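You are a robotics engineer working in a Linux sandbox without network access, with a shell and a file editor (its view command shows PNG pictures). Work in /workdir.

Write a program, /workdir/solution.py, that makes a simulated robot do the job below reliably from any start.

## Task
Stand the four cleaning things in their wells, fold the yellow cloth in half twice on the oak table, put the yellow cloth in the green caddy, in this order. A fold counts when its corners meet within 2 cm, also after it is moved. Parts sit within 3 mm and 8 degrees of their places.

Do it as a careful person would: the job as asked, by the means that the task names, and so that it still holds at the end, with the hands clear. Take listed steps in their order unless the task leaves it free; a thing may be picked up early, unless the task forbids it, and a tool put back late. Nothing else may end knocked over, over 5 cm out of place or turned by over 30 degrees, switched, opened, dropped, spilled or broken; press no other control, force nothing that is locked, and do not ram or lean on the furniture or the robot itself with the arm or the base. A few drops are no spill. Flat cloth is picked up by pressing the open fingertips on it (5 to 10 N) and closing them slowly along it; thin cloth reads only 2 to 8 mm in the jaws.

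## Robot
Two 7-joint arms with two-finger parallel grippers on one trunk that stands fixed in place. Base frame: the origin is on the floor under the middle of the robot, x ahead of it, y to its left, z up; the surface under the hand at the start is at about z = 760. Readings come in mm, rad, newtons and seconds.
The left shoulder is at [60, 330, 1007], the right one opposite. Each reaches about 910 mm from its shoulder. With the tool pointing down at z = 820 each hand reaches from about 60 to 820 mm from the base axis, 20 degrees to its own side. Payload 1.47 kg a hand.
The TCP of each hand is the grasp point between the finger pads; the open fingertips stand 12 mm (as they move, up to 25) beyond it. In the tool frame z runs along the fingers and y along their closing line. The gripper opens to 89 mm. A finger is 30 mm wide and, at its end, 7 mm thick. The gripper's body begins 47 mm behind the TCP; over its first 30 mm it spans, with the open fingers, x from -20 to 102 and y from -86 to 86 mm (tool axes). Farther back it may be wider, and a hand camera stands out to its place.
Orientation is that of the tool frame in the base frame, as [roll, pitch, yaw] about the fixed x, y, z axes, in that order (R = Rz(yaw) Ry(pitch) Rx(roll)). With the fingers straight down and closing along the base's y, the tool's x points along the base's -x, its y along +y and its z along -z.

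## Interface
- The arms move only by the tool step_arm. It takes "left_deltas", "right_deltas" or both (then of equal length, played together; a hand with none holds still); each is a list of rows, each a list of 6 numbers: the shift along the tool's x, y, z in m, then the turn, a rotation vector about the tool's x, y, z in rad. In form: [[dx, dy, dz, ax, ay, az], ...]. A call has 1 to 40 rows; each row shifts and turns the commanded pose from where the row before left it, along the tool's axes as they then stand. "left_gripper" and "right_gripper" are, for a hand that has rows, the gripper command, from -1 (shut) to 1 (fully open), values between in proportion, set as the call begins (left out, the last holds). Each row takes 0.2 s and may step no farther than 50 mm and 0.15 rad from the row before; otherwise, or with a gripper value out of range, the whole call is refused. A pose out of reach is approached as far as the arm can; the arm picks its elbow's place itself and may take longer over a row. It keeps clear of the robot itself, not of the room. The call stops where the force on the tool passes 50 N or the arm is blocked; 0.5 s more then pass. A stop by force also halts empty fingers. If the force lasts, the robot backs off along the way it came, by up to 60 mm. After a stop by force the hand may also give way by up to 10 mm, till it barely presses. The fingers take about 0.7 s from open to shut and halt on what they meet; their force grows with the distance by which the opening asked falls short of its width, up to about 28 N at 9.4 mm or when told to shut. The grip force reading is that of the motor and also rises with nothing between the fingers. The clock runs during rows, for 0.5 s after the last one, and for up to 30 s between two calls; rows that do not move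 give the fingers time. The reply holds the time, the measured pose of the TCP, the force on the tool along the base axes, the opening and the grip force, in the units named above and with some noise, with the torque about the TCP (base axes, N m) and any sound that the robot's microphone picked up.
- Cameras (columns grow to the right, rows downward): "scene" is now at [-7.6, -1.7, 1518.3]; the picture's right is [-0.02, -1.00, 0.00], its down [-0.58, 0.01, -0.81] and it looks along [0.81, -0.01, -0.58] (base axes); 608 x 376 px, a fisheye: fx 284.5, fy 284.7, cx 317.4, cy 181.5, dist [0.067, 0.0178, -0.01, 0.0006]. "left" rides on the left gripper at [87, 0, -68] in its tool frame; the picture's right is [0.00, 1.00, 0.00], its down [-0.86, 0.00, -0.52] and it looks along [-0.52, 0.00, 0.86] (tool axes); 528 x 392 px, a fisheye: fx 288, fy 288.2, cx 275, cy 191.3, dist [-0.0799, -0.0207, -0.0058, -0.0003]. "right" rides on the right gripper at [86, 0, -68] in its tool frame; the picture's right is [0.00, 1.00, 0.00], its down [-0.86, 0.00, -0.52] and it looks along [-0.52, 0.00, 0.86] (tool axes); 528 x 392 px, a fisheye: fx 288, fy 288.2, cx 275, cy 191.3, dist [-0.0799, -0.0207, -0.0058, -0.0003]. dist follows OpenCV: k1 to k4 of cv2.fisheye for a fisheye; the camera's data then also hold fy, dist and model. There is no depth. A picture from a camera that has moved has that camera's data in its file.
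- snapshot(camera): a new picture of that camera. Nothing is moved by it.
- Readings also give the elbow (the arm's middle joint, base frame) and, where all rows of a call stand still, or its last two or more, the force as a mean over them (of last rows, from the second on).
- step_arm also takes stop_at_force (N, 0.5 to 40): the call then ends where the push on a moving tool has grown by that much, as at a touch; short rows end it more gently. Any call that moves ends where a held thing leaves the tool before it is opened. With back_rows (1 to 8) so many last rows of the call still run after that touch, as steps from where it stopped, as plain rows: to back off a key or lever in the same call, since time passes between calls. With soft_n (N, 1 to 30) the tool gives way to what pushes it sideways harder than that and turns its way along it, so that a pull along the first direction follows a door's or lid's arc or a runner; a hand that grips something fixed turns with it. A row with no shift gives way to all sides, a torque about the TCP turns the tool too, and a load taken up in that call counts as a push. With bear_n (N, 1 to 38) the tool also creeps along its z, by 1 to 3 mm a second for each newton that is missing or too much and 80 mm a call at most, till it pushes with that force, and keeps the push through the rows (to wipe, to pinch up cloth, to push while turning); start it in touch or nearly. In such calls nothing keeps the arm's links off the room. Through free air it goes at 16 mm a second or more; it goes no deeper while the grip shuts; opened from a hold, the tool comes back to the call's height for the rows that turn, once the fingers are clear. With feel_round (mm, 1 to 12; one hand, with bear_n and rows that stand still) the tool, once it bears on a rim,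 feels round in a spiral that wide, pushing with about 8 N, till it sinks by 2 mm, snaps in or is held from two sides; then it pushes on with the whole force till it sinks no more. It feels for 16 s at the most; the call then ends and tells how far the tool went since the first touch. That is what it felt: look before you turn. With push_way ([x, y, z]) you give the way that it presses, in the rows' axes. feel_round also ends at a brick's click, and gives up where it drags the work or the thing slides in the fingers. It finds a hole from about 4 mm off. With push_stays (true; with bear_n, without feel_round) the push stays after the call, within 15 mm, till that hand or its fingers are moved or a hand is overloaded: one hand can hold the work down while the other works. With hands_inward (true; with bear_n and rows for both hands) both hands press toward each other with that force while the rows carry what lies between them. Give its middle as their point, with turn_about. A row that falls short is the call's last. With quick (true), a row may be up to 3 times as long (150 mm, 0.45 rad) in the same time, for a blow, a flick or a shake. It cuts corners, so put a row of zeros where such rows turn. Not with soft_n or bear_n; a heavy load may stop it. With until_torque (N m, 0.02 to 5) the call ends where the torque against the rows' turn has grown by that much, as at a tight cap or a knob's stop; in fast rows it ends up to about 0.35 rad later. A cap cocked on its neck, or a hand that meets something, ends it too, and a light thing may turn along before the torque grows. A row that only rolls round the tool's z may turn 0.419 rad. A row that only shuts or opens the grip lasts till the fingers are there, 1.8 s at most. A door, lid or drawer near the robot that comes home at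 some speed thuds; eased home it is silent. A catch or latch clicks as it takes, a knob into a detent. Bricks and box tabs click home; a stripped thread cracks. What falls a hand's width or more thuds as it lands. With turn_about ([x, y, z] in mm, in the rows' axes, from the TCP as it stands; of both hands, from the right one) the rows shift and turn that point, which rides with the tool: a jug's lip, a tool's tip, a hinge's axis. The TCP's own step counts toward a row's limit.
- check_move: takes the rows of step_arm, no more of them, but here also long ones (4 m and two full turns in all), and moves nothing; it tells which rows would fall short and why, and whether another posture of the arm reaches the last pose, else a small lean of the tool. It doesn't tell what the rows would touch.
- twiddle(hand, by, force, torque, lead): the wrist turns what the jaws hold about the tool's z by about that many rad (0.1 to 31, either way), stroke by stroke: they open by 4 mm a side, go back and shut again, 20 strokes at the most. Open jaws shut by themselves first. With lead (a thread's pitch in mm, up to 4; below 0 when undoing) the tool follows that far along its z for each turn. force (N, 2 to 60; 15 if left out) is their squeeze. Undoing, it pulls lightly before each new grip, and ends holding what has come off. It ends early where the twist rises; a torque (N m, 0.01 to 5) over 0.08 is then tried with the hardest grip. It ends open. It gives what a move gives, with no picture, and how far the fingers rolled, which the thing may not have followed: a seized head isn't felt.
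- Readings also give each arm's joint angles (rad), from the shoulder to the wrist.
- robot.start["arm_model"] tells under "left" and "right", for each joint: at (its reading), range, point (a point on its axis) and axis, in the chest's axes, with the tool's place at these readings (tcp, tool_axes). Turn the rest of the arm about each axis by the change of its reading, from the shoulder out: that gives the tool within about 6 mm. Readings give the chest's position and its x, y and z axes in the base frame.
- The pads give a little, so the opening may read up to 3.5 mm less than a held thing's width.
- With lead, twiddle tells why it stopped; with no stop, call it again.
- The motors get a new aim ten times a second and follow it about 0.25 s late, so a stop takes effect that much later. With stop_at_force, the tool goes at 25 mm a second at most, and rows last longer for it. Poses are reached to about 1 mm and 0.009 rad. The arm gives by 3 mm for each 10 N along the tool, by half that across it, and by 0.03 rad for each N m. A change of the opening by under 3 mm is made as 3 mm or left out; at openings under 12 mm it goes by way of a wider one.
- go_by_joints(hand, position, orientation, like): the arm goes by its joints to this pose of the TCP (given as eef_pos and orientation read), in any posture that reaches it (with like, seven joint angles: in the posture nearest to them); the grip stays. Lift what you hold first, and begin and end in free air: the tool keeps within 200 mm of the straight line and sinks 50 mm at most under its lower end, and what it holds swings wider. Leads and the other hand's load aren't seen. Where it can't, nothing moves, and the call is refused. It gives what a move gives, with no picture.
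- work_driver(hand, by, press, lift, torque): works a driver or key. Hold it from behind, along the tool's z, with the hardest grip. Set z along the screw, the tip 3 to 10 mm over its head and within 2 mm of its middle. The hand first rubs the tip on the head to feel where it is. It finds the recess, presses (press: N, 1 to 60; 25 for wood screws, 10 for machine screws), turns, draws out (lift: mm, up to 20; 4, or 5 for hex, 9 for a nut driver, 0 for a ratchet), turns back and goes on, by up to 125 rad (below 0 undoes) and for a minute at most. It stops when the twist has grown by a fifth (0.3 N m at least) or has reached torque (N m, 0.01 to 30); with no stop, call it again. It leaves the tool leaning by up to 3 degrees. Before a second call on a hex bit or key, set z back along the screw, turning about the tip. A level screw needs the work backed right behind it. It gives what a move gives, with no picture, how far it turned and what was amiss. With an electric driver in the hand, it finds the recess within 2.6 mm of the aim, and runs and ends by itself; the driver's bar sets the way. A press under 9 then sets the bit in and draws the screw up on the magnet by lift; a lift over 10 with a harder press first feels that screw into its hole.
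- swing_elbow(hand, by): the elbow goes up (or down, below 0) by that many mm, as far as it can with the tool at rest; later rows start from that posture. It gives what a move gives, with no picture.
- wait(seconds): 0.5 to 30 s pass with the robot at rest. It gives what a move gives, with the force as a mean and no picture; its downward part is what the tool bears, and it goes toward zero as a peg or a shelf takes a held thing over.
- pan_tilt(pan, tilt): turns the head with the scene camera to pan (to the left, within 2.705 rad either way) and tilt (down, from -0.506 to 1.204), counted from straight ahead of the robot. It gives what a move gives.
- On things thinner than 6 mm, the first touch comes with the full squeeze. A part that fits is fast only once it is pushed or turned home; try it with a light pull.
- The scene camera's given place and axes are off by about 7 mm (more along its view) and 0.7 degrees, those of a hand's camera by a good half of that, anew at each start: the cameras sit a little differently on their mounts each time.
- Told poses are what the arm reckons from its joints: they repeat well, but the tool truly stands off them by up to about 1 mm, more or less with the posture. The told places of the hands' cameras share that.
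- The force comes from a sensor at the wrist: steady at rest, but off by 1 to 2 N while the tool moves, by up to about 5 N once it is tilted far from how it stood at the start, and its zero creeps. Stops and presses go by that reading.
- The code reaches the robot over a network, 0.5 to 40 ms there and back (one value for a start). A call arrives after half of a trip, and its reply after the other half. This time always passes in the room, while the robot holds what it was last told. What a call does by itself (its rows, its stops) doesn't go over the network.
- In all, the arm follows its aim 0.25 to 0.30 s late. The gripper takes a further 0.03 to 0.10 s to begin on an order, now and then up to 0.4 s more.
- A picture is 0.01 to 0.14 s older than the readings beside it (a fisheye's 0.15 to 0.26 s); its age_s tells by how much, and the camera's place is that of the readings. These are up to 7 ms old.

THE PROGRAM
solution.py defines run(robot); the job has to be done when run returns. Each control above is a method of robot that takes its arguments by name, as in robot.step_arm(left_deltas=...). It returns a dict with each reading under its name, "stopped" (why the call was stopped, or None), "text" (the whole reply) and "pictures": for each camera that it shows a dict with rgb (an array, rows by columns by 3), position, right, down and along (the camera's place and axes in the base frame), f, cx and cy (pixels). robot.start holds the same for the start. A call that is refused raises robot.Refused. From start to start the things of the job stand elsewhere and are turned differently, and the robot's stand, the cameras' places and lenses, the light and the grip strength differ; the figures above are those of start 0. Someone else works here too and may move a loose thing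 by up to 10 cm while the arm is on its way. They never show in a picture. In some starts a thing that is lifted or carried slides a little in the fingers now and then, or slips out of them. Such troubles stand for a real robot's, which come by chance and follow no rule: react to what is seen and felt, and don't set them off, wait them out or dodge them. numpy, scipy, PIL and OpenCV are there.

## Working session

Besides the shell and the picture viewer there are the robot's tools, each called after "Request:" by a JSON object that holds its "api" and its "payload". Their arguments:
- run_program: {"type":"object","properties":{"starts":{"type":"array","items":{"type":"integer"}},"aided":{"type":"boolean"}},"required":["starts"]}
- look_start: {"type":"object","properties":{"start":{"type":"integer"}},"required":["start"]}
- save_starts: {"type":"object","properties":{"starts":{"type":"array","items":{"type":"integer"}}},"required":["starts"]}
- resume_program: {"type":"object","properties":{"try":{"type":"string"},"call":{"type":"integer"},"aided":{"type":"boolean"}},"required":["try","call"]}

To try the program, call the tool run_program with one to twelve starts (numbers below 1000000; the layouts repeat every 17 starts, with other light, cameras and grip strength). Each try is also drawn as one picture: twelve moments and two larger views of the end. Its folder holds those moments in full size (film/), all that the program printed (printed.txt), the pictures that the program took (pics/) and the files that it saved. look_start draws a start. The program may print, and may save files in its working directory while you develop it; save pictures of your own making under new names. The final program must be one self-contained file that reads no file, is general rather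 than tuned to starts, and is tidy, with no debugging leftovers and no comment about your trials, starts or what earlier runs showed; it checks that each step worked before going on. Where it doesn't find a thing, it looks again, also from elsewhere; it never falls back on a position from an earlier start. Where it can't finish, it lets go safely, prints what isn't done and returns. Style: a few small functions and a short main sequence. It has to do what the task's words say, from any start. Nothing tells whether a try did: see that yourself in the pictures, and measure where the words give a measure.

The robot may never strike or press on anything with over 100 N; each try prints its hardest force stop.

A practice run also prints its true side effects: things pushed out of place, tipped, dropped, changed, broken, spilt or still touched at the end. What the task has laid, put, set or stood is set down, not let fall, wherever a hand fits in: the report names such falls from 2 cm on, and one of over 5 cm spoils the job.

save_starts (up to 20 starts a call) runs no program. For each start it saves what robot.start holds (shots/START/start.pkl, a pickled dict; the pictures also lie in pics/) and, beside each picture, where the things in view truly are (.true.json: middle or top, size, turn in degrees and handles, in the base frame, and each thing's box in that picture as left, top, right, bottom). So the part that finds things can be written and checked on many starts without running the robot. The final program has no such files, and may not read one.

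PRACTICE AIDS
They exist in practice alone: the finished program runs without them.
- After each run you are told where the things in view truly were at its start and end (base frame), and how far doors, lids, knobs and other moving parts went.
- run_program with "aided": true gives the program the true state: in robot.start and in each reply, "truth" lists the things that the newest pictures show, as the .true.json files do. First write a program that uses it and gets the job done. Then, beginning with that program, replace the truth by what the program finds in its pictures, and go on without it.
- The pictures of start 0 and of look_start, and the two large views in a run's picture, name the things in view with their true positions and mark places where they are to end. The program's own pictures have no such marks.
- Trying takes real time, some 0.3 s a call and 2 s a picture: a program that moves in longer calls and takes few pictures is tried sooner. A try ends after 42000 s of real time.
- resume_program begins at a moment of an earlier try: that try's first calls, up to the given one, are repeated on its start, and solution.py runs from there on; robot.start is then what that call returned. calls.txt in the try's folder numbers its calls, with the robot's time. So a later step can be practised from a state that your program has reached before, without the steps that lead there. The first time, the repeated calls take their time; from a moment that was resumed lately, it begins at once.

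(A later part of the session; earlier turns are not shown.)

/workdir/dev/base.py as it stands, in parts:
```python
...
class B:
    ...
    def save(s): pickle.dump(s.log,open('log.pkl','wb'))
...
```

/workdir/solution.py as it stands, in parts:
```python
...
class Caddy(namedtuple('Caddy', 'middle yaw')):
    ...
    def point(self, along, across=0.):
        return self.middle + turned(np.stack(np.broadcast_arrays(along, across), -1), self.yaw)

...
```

View /workdir/runs/112_start244/film.png

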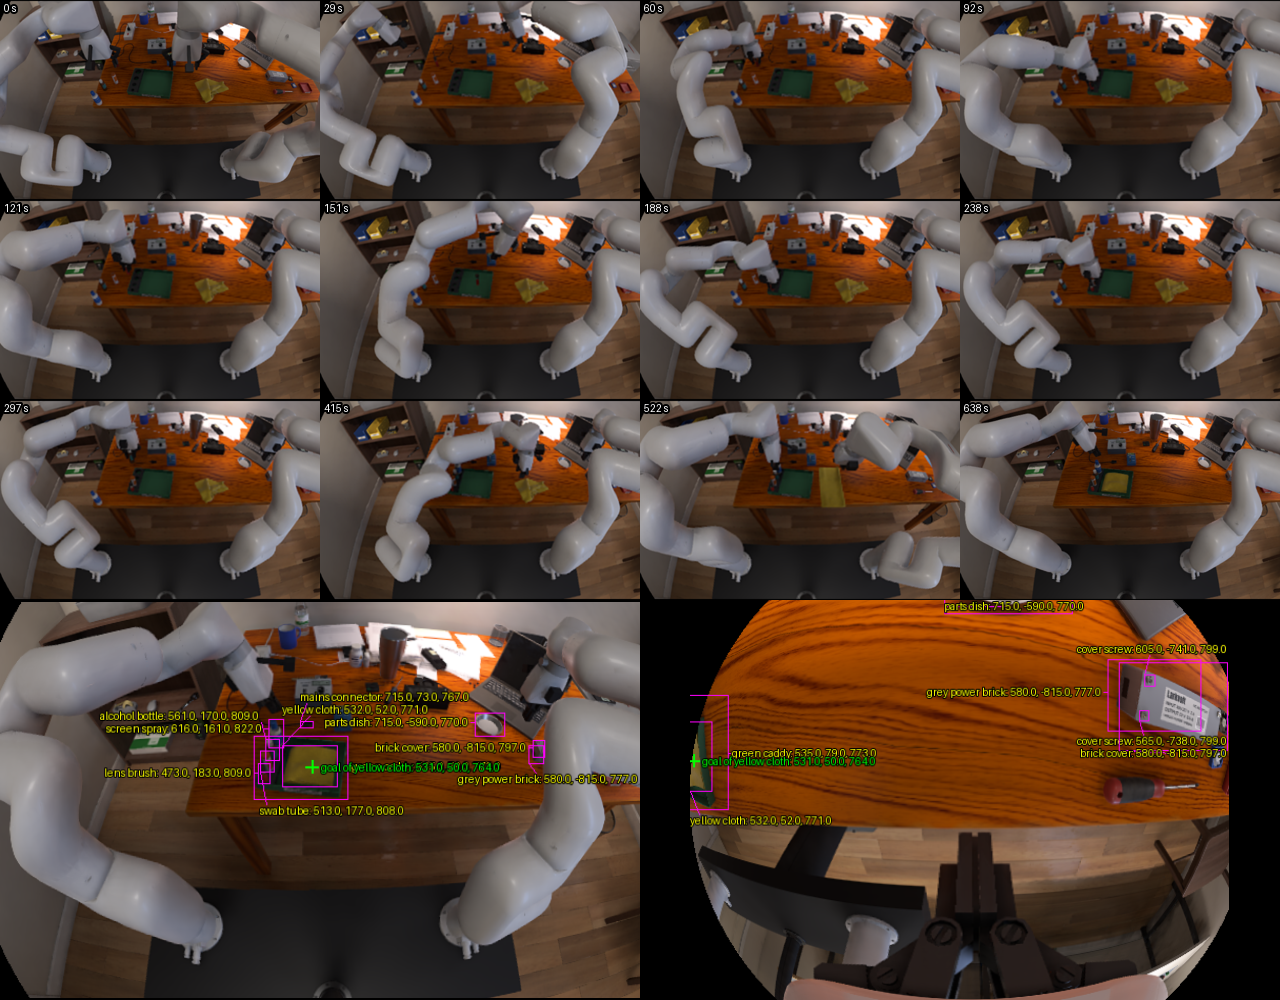

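```bash
cd /workdir && cat dev/sheetc.py; ls runs/112_start244/pics/*.png | xargs -n1 basename | tr '\n' ' '; echo; ls runs/112_start245/pics/*.png | xargs -n1 basename | tr '\n' ' '; echo;  ls runs/112_start242/pics/*.png | xargs -n1 basename | tr '\n' ' '; cat src/p3.py
```

```text
import sys,glob,os
from PIL import Image, ImageDraw
d,first=sys.argv[1],int(sys.argv[2]); w=int(sys.argv[3]) if len(sys.argv)>3 else 400; cols=int(sys.argv[4]) if len(sys.argv)>4 else 4
fs=[f for f in sorted(glob.glob(f'runs/{d}/pics/*.png')) if 'scene' not in f and int(os.path.basename(f)[:3])>=first]
if len(sys.argv)>5: fs=[f for f in fs if int(os.path.basename(f)[:3])<=int(sys.argv[5])]
h=w*392//528; rows=(len(fs)+cols-1)//cols
im=Image.new('RGB',(w*cols,h*rows)); dr=ImageDraw.Draw(im)
for i,f in enumerate(fs):
    im.paste(Image.open(f).convert('RGB').resize((w,h)).point(lambda v:min(255,int(v*1.3))),((i%cols)*w,(i//cols)*h)); dr.text(((i%cols)*w+3,(i//cols)*h+3),os.path.basename(f)[:-4],fill=(255,255,0))
im.save('v/a.png'); print(len(fs),im.size)
000_left.png 000_right.png 000_scene.png 006_left.png 008_right.png 012_left.png 014_right.png 018_left.png 020_right.png 024_left.png 026_right.png 036_left.png 042_left.png 047_left.png 051_left.png 057_left.png 061_left.png 067_left.png 071_left.png 077_left.png 080_left.png 086_left.png 090_left.png 103_left.png 107_left.png 110_left.png 114_left.png 117_left.png 123_left.png 128_left.png 131_left.png 137_left.png 140_left.png 146_left.png 149_left.png 156_left.png 159_left.png 165_left.png 169_left.png 172_left.png 178_left.png 181_left.png 188_left.png 191_left.png 197_left.png 201_left.png 204_left.png 210_left.png 213_left.png 218_left.png 222_left.png 227_left.png 230_left.png 236_left.png 239_left.png 250_left.png 253_left.png 257_left.png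 260_left.png 263_left.png 269_left.png 273_left.png 276_left.png 282_left.png 286_left.png 291_left.png 295_left.png 298_left.png 305_left.png 310_right.png 313_right.png 319_left.png 328_right.png 354_right.png 362_left.png 364_right.png 383_right.png 391_right.png 399_right.png 409_left.png 417_right.png 420_right.png 427_right.png 438_left.png 446_left.png 453_left.png 
000_left.png 000_right.png 000_scene.png 005_left.png 007_right.png 010_left.png 013_right.png 016_left.png 019_right.png 022_left.png 025_right.png 034_left.png 040_left.png 045_left.png 049_left.png 056_left.png 060_left.png 066_left.png 071_left.png 075_left.png 083_left.png 086_left.png 092_left.png 098_left.png 101_left.png 105_left.png 109_left.png 115_left.png 119_left.png 123_left.png 130_left.png 133_left.png 139_left.png 144_left.png 147_left.png 153_left.png 156_left.png 163_left.png 169_right.png 180_right.png 183_right.png 191_right.png 199_right.png 204_left.png 215_right.png 242_right.png 253_left.png 255_right.png 275_right.png 286_right.png 296_left.png 304_right.png 307_right.png 317_right.png 328_left.png 336_left.png 344_left.png 
000_left.png 000_right.png 000_scene.png 006_left.png 008_right.png 012_left.png 014_right.png 018_left.png 020_right.png 024_left.png 026_right.png 036_left.png 042_left.png 047_left.png 050_left.png 058_left.png 061_left.png 068_left.png 072_left.png 076_left.png 083_left.png 087_left.png 093_left.png 098_left.png 101_left.png 108_left.png 112_left.png 118_left.png 122_left.png 126_left.png 133_left.png 138_right.png 147_right.png 151_right.png 156_left.png 170_right.png 197_right.png 206_left.png 208_right.png 226_right.png 234_right.png 244_left.png 253_right.png 256_right.png 265_right.png 276_left.png 284_left.png 292_left.png 

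# ---------------------------------------------------------------- the cleaning things

CRUISE = 920  # a height that clears all four things with room to spare
LOOKOUTS = tuple(itertools.product((520, 700), (420, 220, 20)))


class Bench:
    """What has been seen of the table: its front edge, left side and bare part, the caddy, the items and the cloth."""

    def __init__(self, arms):
        self.arms, self.waiting = arms, list(ITEMS)
        self.edge = self.side = self.bare = self.lane = self.cloth = self.view = self.caddy = self.feet = None

    def look_over(self):
        views = survey(self.arms)
        self.arms.park(RIGHT)
        self.arms.park(LEFT)
        self.edge = table_edge(views, (450, -230), 220, 0)[0]
        self.side = table_edge(views, (self.edge + 160, 450), 220, -pi / 2)[1]
        self.bare = bare_strips(views, self.edge)
        self.cloth = (self.edge + 160, -250)
        self.caddy = find_caddy(views, (580, 100), 260) or self.search_caddy()
        self.feet = {item: find_item(views[:4], item, (620, 300), 320, self.caddy) for item in ITEMS}

    def look_down(self, xy, z=1110, yaw=-pi):
        """Looks down on a place with the left hand, from nearer to its shoulder if it would have to lean far."""
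        while norm(viewpoint(LEFT, xy, z, yaw)[4:] + .4 * heading(yaw)) > .4:
            xy = xy - 10 * heading(azimuth(LEFT, xy))
        self.arms.move({LEFT: viewpoint(LEFT, xy, z, yaw)}, opening=0)
        return self.arms.look(LEFT)

    def search_caddy(self):
        for place in LOOKOUTS:
            caddy = find_caddy([self.look_down(place)], place, 220)
            if caddy:
                return caddy
        raise Failed('the caddy is nowhere to be seen')

    def follow_caddy(self, view, doubt=6):
        """Notes where the caddy is now and tells whether it has been moved."""
        before = self.caddy
        found = find_caddy([view], before.middle, 120, before.yaw + np.arange(-10, 11) * .05) or before
        moved = norm(found.point(WELL_ROW) - before.point(WELL_ROW)) > 20
        if moved or doubt:
            self.caddy = found if moved else fit_caddy([view], before, doubt)
        return moved

    def look_at_caddy(self, yaw=ACROSS):
        view = self.look_down(self.caddy.point(0), yaw=yaw)
        self.follow_caddy(view)
        return view

    def brink(self, xy):
        """How far a place is from falling off the table."""
        return min(xy[0] - self.edge, self.side - xy[1])

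    def others(self, item):
        return {other: foot for other, foot in self.feet.items() if other != item and foot is not None}

    def worth(self, item, q):
        """How good a pose is for holding the item, by the room among the others, the reach and the wrist's turn."""
        turn = abs(q[3] + pi - azimuth(LEFT, q))
        excess = max(0, 100 * (turn - 2.8), *(stretch_of(LEFT, raised(q, by)) - 638 for by in (0, 60)))
        return room_for_hand(q, width_of(item) + 20, self.others(item)) - 3 * excess - 2 * turn

    def best_grip(self, item, xy, z, lean):
        """The best of the poses in which the left hand holds the item at this place with this lean."""
        yaws = azimuth(LEFT, xy) - pi + np.linspace(-2.4, 2.4, 33)
        return max((slanted(xy, z, yaw, lean) for yaw in yaws), key=lambda q: self.worth(item, q))


def slanted(xy, z, yaw, lean):
    """The pose that leans about its closing line, so that its camera rises."""
    return pose((*xy[:2], z), yaw, -lean * heading(yaw))


def room_for_hand(q, opening, feet):
    """The gap that the hand and its line of sight, coming down to this pose, leave to the items on these feet."""
    gaps = [25]
    for item, foot in feet.items():
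        axis = foot + np.outer(np.arange(item.profile[-1][0], -100, -8), [0, 0, 1])
        x, y, z = ((axis - q[:3]) @ tool_axes(q)).T
        across = abs(y) - np.interp(-z, [-25, 0, 40], [opening / 2 + 10, opening / 2 + 25, 86])
        along = np.maximum(-20 - x, x - np.where(z < -38, 105, 20))
        gaps.extend((np.hypot(across.clip(0), along.clip(0)) - width_of(item) / 2)[z < 35])
        gaps.append(np.hypot(x[0] - np.clip(x[0], 0, 60), y[0]) / 2)
    return min(gaps)


def above(q, z):
    """The pose at another height, drawn in toward the left shoulder if the arm needs it."""
    q = raised(q, z - q[2])
    while stretch_of(LEFT, q) > 638:
        q[:2] -= 3 * heading(azimuth(LEFT, q))
    return q


def holds_item(arms):
    return arms.read(LEFT, 'grip_width') > 10


def touch_down(arms, q, **options):
    """Lowers the left hand from above till it touches, and tells whether that is at this pose."""
    arms.move({LEFT: above(q, CRUISE + 30)}, **options)
    if not arms.attempt({LEFT: above(q, q[2] + 28)}, stride=5, stop_at_force=5):
        arms.attempt({LEFT: raised(q, -8)}, stride=2.5, stop_at_force=3)
    return arms.pose(LEFT)[2] < q[2] + 8


def rise(arms):
    q = arms.pose(LEFT)
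    arms.move({LEFT: above(q, q[2] + 60)}, {LEFT: above(q, CRUISE + 30)}, stride=25)


def close_on(arms, item, arrived):
    """Shuts the jaws if the hand has arrived, and tells whether the item is between them; if not, withdraws."""
    if arrived:
        arms.stay([LEFT], opening=0)
        if abs(arms.read(LEFT, 'grip_width') - width_of(item) + 1) < 3:
            return True
        arms.stay([LEFT], opening=width_of(item) + 20)
    rise(arms)
    return False


def set_down(arms, item, q):
    touch_down(arms, q)
    arms.stay([LEFT], opening=width_of(item) + 20)
    rise(arms)


def carry_over(arms, item, start, end):
    """Grips a lying item in one pose and sets it down in another. Tells whether it could be gripped."""
    if not close_on(arms, item, touch_down(arms, start, opening=width_of(item) + 20)):
        return False
    rise(arms)
    if holds_item(arms):
        set_down(arms, item, end)
    return True


def over_fallen(bench, xy, yaw, lean=0):
    """The pose with the fingertips on the table or on the caddy at this place."""
    z = bench.caddy.floor(xy) + TIP * np.cos(lean) + 15 * np.sin(abs(lean))
    return slanted(xy, z, wrap(yaw, azimuth(LEFT, xy) - 2 * pi), lean)


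def roomiest(options, room):
    """Of some lists of poses the one that leaves the most room, with that room."""
    return max(((min(map(room, poses)), poses) for poses in options), key=lambda option: option[0])


def raise_fallen(bench, item, xy, way):
    """Takes the next of three steps: the item is rolled clear, laid into the tray and set on its foot by a slanting hand."""
    def room(q):
        walls = abs(turned(bench.caddy.walls() - q[:2], -q[3])) - [17, width_of(item) / 2 + 19]
        return min(bench.worth(item, q), np.inf if bench.caddy.on_foam(q[:2]) else walls.max(1).min()) - 8 * norm(q[4:])

    def transfer(xy):
        ways = itertools.product((0, pi), (0, .25, -.25, .5), (-28, 0), (0, -5, 5))
        return roomiest(([over_fallen(bench, xy + turned((along, aside), way), way + flip, lean),
                          over_fallen(bench, tray + along * heading(ready), ready + flip, lean)]
                         for flip, lean, along, aside in ways), room)

    def rolling(toward):
        tops = (raised(over_fallen(bench, xy, toward + flip), width_of(item) - 4) for flip in (pi, 0))
        return roomiest(([pose((*xy + on * heading(toward), q[2]), q[3]) for on in (-8, 30)] for q in tops),
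                        lambda q: min(5, bench.worth(item, q)))

    def gain(toward):
        there = xy + 25 * heading(toward)
        return transfer(there)[0] + 2 * min(32, bench.brink(there)) + 3 * rolling(toward)[0]
    arms, tray = bench.arms, bench.caddy.point(40)
    ready = max(azimuth(LEFT, tray) - pi + np.array([-1.5, -1.1, -.7, .7, 1.1, 1.5]),
                key=lambda yaw: bench.worth(item, over_fallen(bench, tray, yaw, 1)) + yaw / 2)
    gap, poses = transfer(xy)
    if norm(xy - tray) < 25 and abs(wrap(way - ready)) < .3:
        carry_over(arms, item, over_fallen(bench, xy, way, 1), bench.best_grip(item, tray, TRAY + item.grip, 1 - pi / 2))
        arms.park(LEFT)
    elif gap < -1 or not carry_over(arms, item, *poses):
        start, end = rolling(max(np.arange(0, 2 * pi, .4), key=gain))[1]
        touch_down(arms, start, opening=0)
        higher = arms.pose(LEFT)[2] - start[2]
        if higher < RIM - TABLE:
            arms.attempt({LEFT: raised(end, higher)}, stride=4, bear_n=6)
        rise(arms)


def look_for(bench, item, place):
    """Looks from three sides. Returns where the item is, or None, and which way it points if it lies."""
    over = np.array([max(place[0], 500), place[1]])  # keeps the arm clear of the trunk
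    views = [bench.look_down(over + 75 * heading(yaw), yaw=yaw) for yaw in (ACROSS, -pi, -pi / 2)]
    for view, (other, foot) in itertools.product(views, bench.others(item).items()):
        view.hide(silhouette(view, other, foot)[0])
    return find_fallen(views, item, place, 180, bench.caddy) or (find_item(views, item, place, 180, bench.caddy), None)


def locate(bench, item):
    """Searches for an item, from where the hand is, and stands it up if it has fallen. Returns its foot."""
    places = [bench.arms.pose(LEFT)[:2], *LOOKOUTS]
    for _ in range(24):
        place = places.pop(0)
        found, way = look_for(bench, item, place)
        if found is not None and bench.brink(found) > -10 and norm(found[:2] - SHOULDER[LEFT][:2]) < 820:
            close = [other for other, foot in bench.others(item).items()
                     if other in bench.waiting and norm(foot[:2] - found[:2]) < 110]
            if norm(found[:2] - place) > 100:
                places.insert(0, found[:2])
            elif way is None:
                return found
            elif close:  # it would be in the hand's way
                stand_item(bench, close[0])
                places.insert(0, found)
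            else:
                bench.look_at_caddy(-pi)
                raise_fallen(bench, item, found, way)
                places = [bench.arms.pose(LEFT)[:2], found, *LOOKOUTS]
        if not places:
            raise Failed(f'the {item.name} is nowhere to be seen')
    raise Failed(f'the {item.name} cannot be stood up')


def pick_item(bench, item):
    """Grips the item where it stands now and lifts it. Returns the hand's lean and the item's colour bands."""
    def grips(lean):
        return [bench.best_grip(item, xy, z + item.grip, lean) for xy, z in ((foot, foot[2]), (bench.caddy.well(item), TRAY))]
    arms = bench.arms
    for _ in range(6):
        if bench.feet[item] is None:
            bench.feet[item] = locate(bench, item)
        foot = bench.feet[item]
        lean = max((0, .15, .3, .45), key=lambda lean: sum(bench.worth(item, q) for q in grips(lean)) - 30 * lean)
        grip = grips(lean)[0]
        arms.move({LEFT: above(grip, CRUISE)}, opening=width_of(item) + 20)
        bench.feet[item] = seen = find_item([arms.look(LEFT)], item, foot, 120, bench.caddy)
        if seen is None or norm(seen - foot) > 8:
            continue
        grip[:3] += seen - foot
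        arms.move({LEFT: above(grip, seen[2] + item.profile[-1][0] + 35)})
        if close_on(arms, item, not arms.attempt({LEFT: grip}, stride=5, stop_at_force=8)):
            view, tcp = arms.look(LEFT), arms.pose(LEFT)[:3]
            arms.move({LEFT: raised(grip, 40)}, {LEFT: above(grip, CRUISE + item.grip)}, stride=30)
            if holds_item(arms):
                return lean, colour_bands(view, item, tcp, [tcp[2] - seen[2]])
        bench.feet[item] = None
    raise Failed(f'the {item.name} cannot be picked up')


def insert_item(bench, item, lean, bands):
    """Lowers the held item into its well, aiming by one picture of both, and lets go. Tells whether that worked.

    A touch on the rim tells how low the foot truly hangs, which betters the next aim.
    An item that hangs askew or does not go in is stood in the tray, to be gripped anew.
    """
    arms, hang, lower = bench.arms, np.array([0, 0, item.grip]), 0

    def carrying(xy, z):
        return {LEFT: above(slanted(xy[:2] + hang[:2], 0, yaw, lean), z + hang[2])}

    def look_past_item(doubt):
        view, tcp = arms.look(LEFT), arms.pose(LEFT)[:3]
        height = grip_height(view, item, tcp, bands)
        foot = fit_item([view], item, tcp - [*hang[:2], height + lower if height else hang[2]], 25, doubt - 2)
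        view.hide(silhouette(view, item, foot)[0])
        return bench.follow_caddy(view, doubt), height is None, tcp - foot

    for miss in ((0, 0), (0, 0), (1, 0), (0, -1), (-1, 1)):
        yaw = bench.best_grip(item, bench.caddy.well(item), TRAY + item.grip, lean)[3]
        arms.move(carrying(bench.caddy.point(-40), CRUISE))
        _, askew, hang = look_past_item(6)
        if not holds_item(arms):
            return False
        if askew:
            break
        arms.attempt(*(carrying(bench.caddy.well(item), z) for z in (CRUISE, RIM + 14)), stride=30)
        moved, _, hang = look_past_item(2)
        aim = bench.caddy.well(item) + turned(miss, yaw)
        if holds_item(arms) and not moved and norm(arms.pose(LEFT)[:2] - aim) < 30:
            deepest = max(TRAY - 10, RIM + 31 - hang[2])  # keeps the fingertips off the rim
            arms.attempt(carrying(aim, RIM + 8), carrying(aim, deepest), stride=2.5, stop_at_force=4)
            short = arms.pose(LEFT)[2] - hang[2] - TRAY
            if abs(short) < 6.5:
                arms.stay([LEFT], opening=width_of(item) + 14)
                rise(arms)
                return True
            lower += wrap(short + 1, (TRAY - RIM) / 2, RIM - TRAY)
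        arms.move(carrying(arms.pose(LEFT), CRUISE))
    set_down(arms, item, bench.best_grip(item, bench.caddy.point(40), TRAY + item.grip, lean))
    return False


def in_well(bench, item, enough):
    """Tells whether the item is seen in its well from any, or all, of three sides."""
    views = (bench.look_at_caddy(yaw) for yaw in (-pi, ACROSS, -pi / 2))
    return enough(likeness(view, item, grid(bench.caddy.well(item), 12, 2), TRAY).max() > .27 for view in views)


def stand_item(bench, item):
    bench.waiting.remove(item)
    for _ in range(4):
        seated = insert_item(bench, item, *pick_item(bench, item))
        if in_well(bench, item, any if seated else all):
            bench.feet[item] = at_height(bench.caddy.well(item), TRAY)
            return
        bench.feet[item] = None
    raise Failed(f'the {item.name} does not stay in its well')


def stand_items(bench):
    """Stands the items in their wells, from the well nearest to the left shoulder outward."""
    while bench.waiting:
        stand_item(bench, min(bench.waiting, key=lambda item: norm(bench.caddy.well(item) - SHOULDER[LEFT][:2])))
    bench.arms.park(LEFT)
```

```bash
cd /workdir && python3 dev/sheetc.py 112_start244 42 230 8 305 && cp v/a.png v/a244.png && python3 dev/sheetc.py 112_start245 40 260 6 163 && cp v/a.png v/a245.png; for s in 235 236 237 238 239 240 241 242 243 246; do echo -n "$s: "; ls runs/112_start$s/pics/*.png | xargs -n1 basename | sed 's/[0-9]*_//; s/\.png//' | cut -c1 | tr -d '\n'; echo; done
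```

```text
57 (1840, 1360)
26 (1560, 965)
235: lrslrlrlrlrllllllllllllllllllllllrrrlrrlrrrlrrrlll
236: lrslrlrlrlrllllllllllllllllllllllllrlrrlrrrlrrrlll
237: lrslrlrlrlrllllllllllllllllllllllrrrlrrlrrrrlrrrlll
238: lrslrlrlrlrllllllllllllllllllllllrrrlrrlrrrlrrrrlll
239: lrslrlrlrlrllllllllllllllllllllrrrrlrrlrrrrlrrrlll
240: lrslrlrlrlrllllllllllllllllllllrrrrlrrlrrrlrrrlll
241: lrslrlrlrlrllllllllllllllllllllllrrrlrrlrrrrlrrrrlll
242: lrslrlrlrlrllllllllllllllllllllrrrlrrlrrrlrrrlll
243: lrslrlrlrlrllllllllllllllllllllllrrrlrrlrrrlrrrlll
246: lrslrlrlrlrllllllllllllllllllllrrrrrlrrlrrrrlrrrlll
```

View /workdir/v/a244.png

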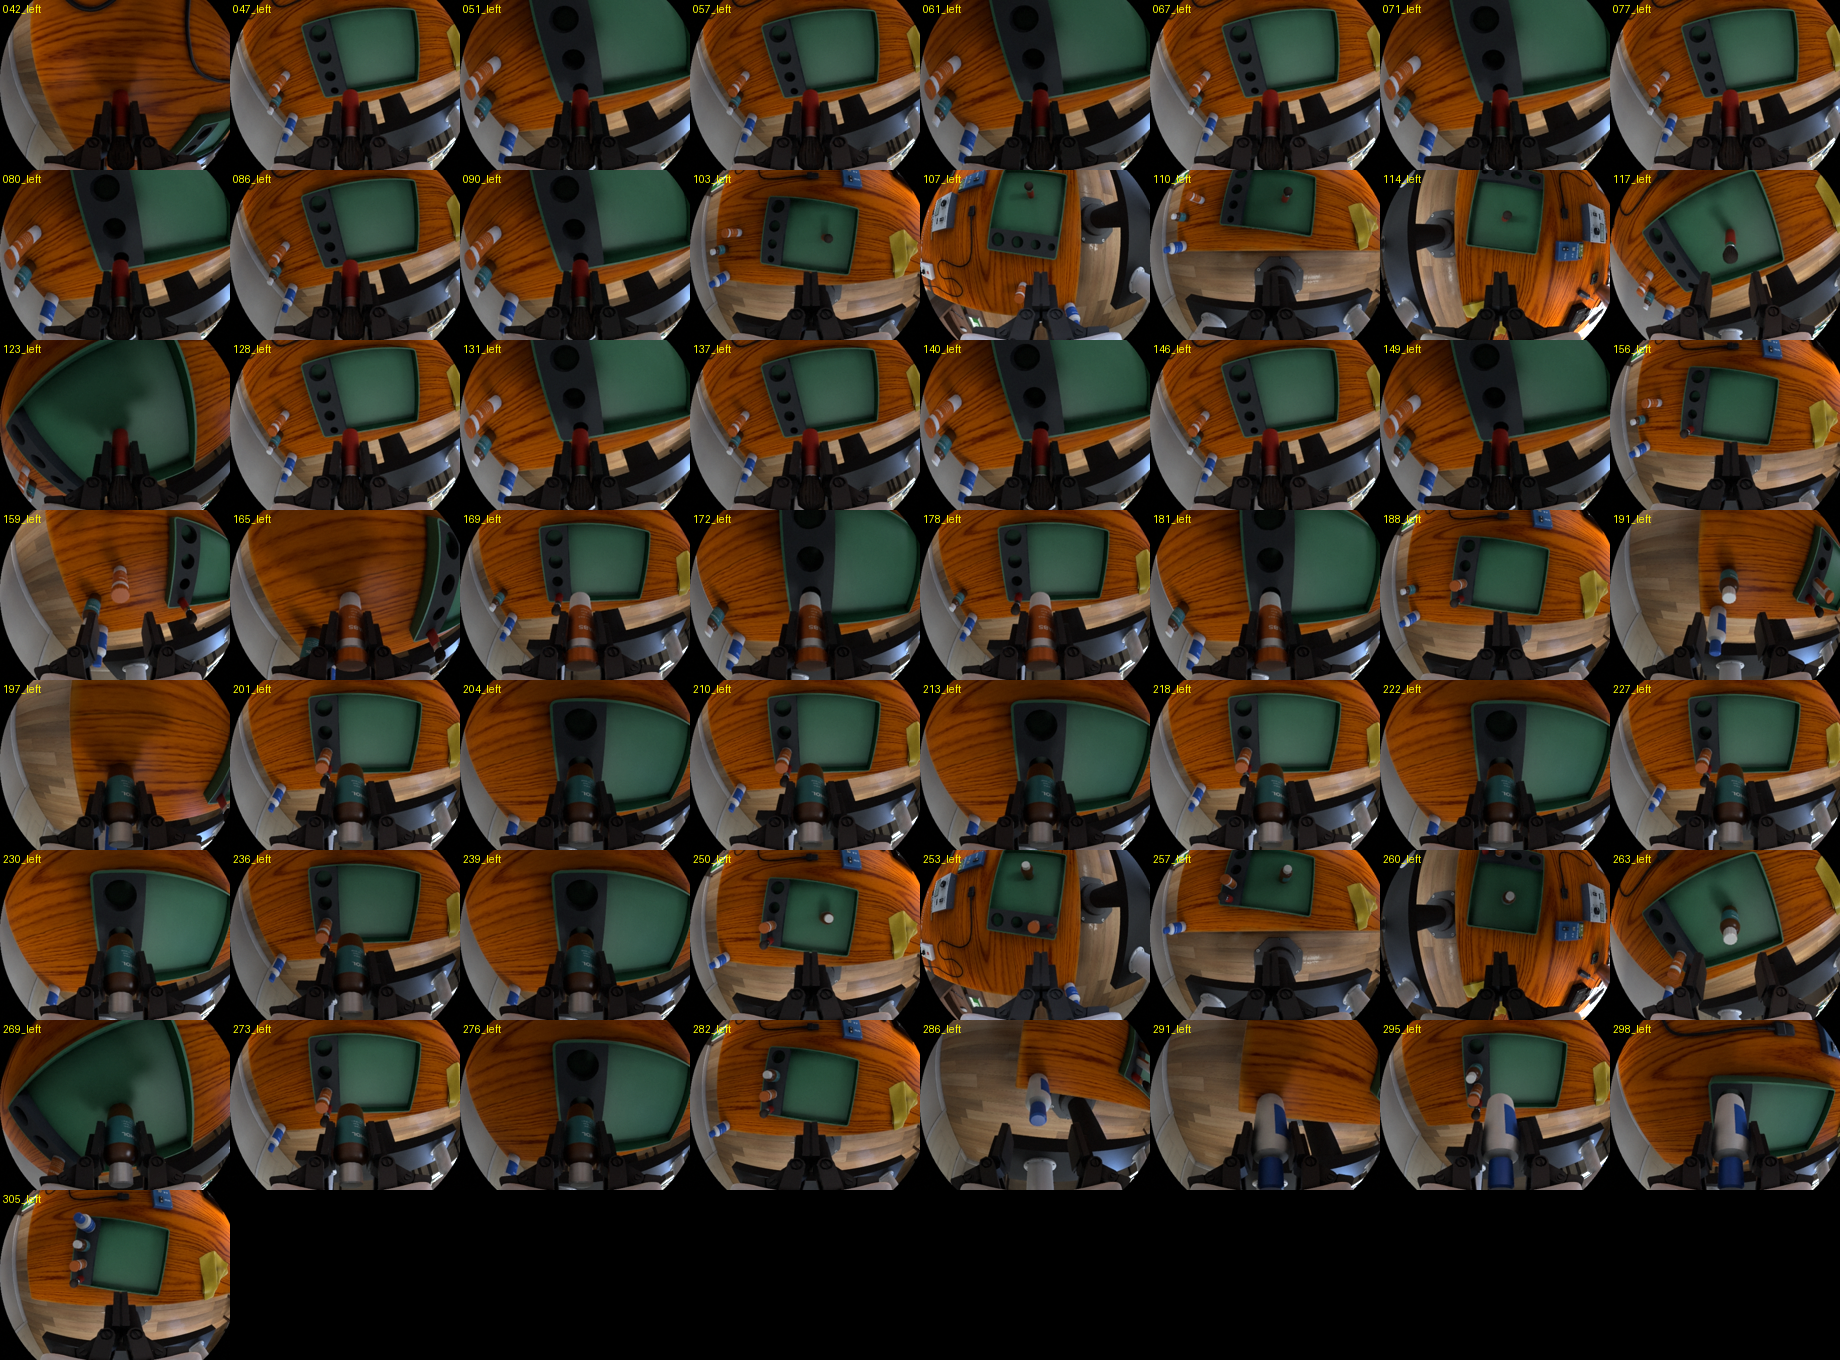

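View /workdir/v/a245.png

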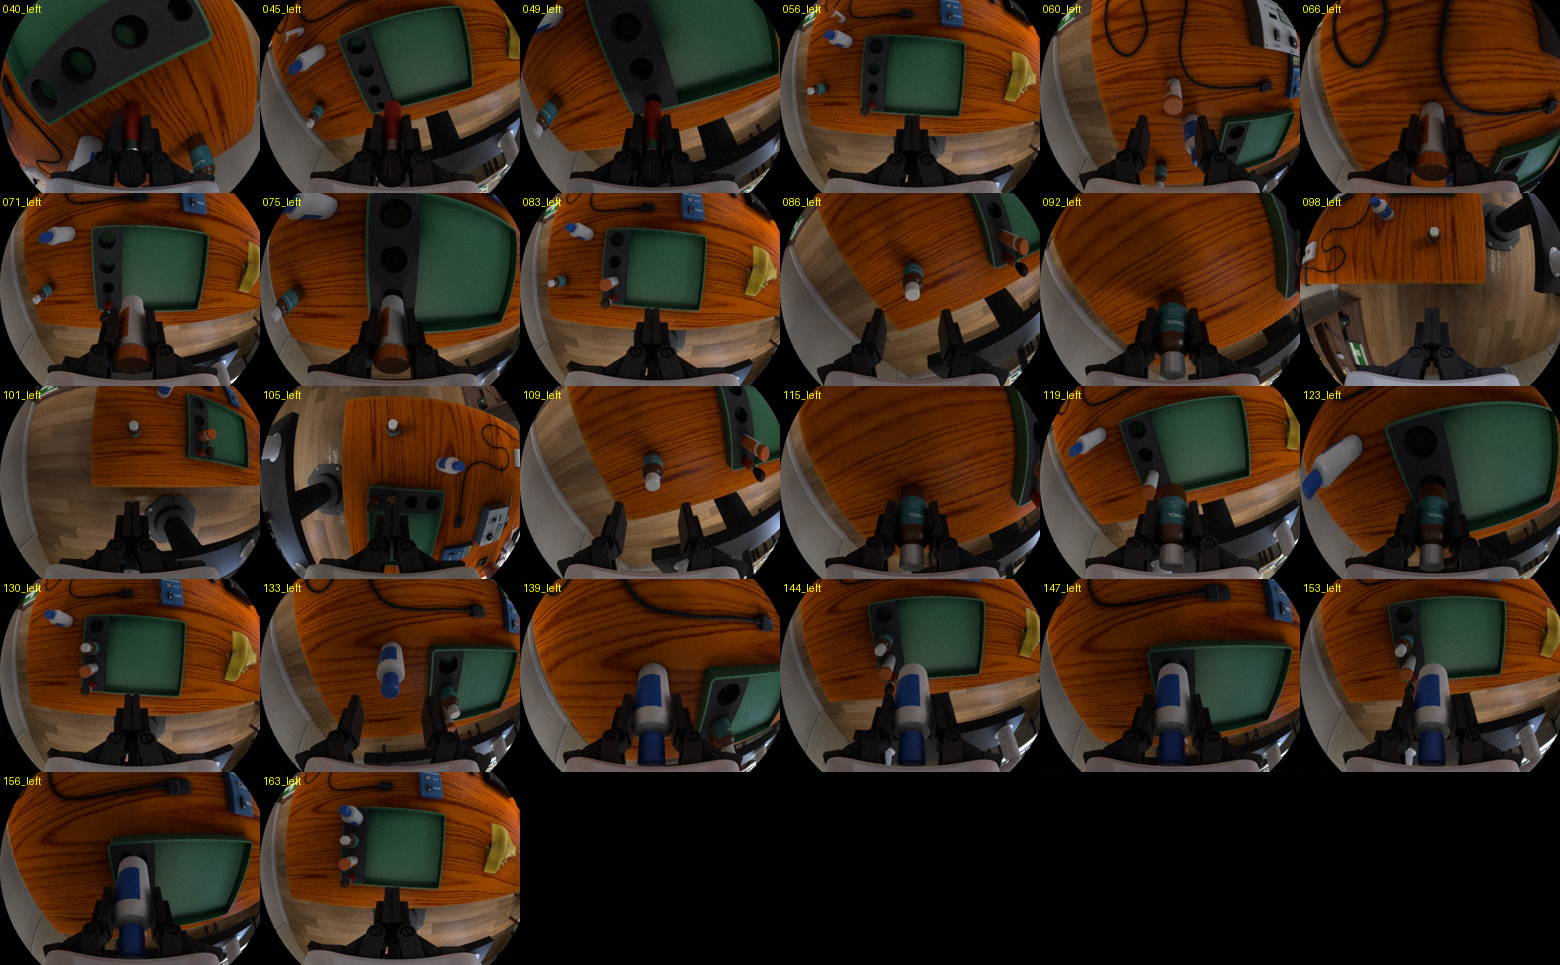

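```bash
cd /workdir; cmp solution.py runs/112_start246/solution.py && echo "same as the one run"; grep -nE "open\(|pickle|imwrite|\.save\(|truth|np\.load|print\(|TODO|debug|trial|start [0-9]" solution.py; grep -nE "^(import|from) " solution.py; awk 'length>130' solution.py | wc -l; tail -37 solution.py; python3 - <<'E'
import glob
from PIL import Image, ImageDraw
im=Image.new('RGB',(4*400,3*297)); dr=ImageDraw.Draw(im)
for i,s in enumerate(range(235,247)):
    f=sorted(glob.glob(f'/workdir/runs/112_start{s}/pics/*_left.png'))[-1]
    im.paste(Image.open(f).convert('RGB').resize((400,297)).point(lambda v:min(255,int(v*1.3))),((i%4)*400,(i//4)*297)); dr.text(((i%4)*400+3,(i//4)*297+3),str(s),fill=(255,255,0))
im.save('/workdir/v/end112.png')
E
```

```text
same as the one run
1391:            print(f'Not done: {", ".join(name for name, _ in STEPS[k:])} ({trouble}).')
1394:    print('Done.')
6:import contextlib
7:import copy
8:import itertools
9:from collections import namedtuple
11:import cv2
12:import numpy as np
13:from numpy import pi
14:from numpy.linalg import norm
15:from scipy.optimize import least_squares
16:from scipy.spatial.transform import Rotation
0


# ---------------------------------------------------------------- the job

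STEPS = (('finding the things', Bench.look_over),
         ('standing the cleaning things in their wells', stand_items),
         ('spreading the cloth', spread),
         ('the first fold', fold_once),
         ('the second fold', fold_again),
         ('putting the cloth in the caddy', put_in_caddy))


def let_go(bench):
    """Sets down on the table whatever the hands still hold, and lifts them."""
    arms = bench.arms
    poses = {hand: arms.pose(hand) for hand in BOTH
             if arms.read(hand, 'grip_width') > 1.2 and arms.read(hand, 'gripper_force') > 12}
    if poses:
        inward = max(max(0, bench.edge + 40 - q[0]) * (q[2] > CRUISE) for q in poses.values())
        over = {hand: q + [inward, 0, 0, 0, 0, 0] for hand, q in poses.items()}
        arms.attempt(over)
        arms.attempt({hand: raised(q, TABLE + 8 - tips_of(q)[2]) for hand, q in over.items()}, stride=15, stop_at_force=4)
        arms.stay(poses, opening=55)
    for hand in BOTH:
        arms.attempt({hand: raised(arms.pose(hand), max(0, 980 - arms.pose(hand)[2]))})


def run(robot):
    bench = Bench(Arms(robot))
    for k, (_, step) in enumerate(STEPS):
        try:
            step(bench)
        except (Failed, robot.Refused) as trouble:
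            print(f'Not done: {", ".join(name for name, _ in STEPS[k:])} ({trouble}).')
            let_go(bench)
            return
    print('Done.')
```

View /workdir/v/end112.png

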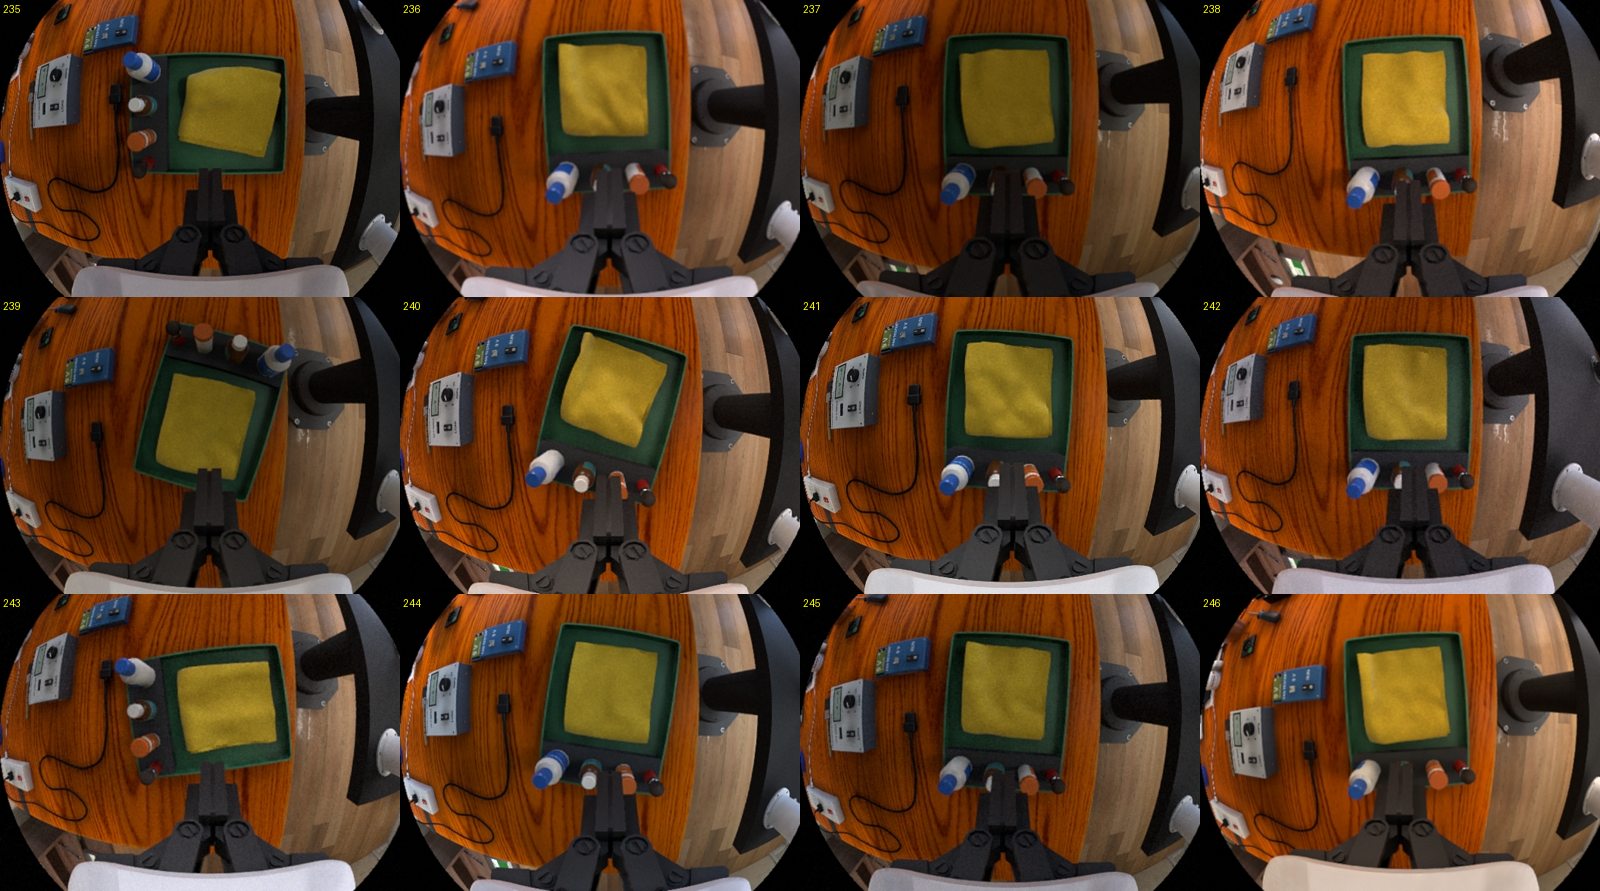

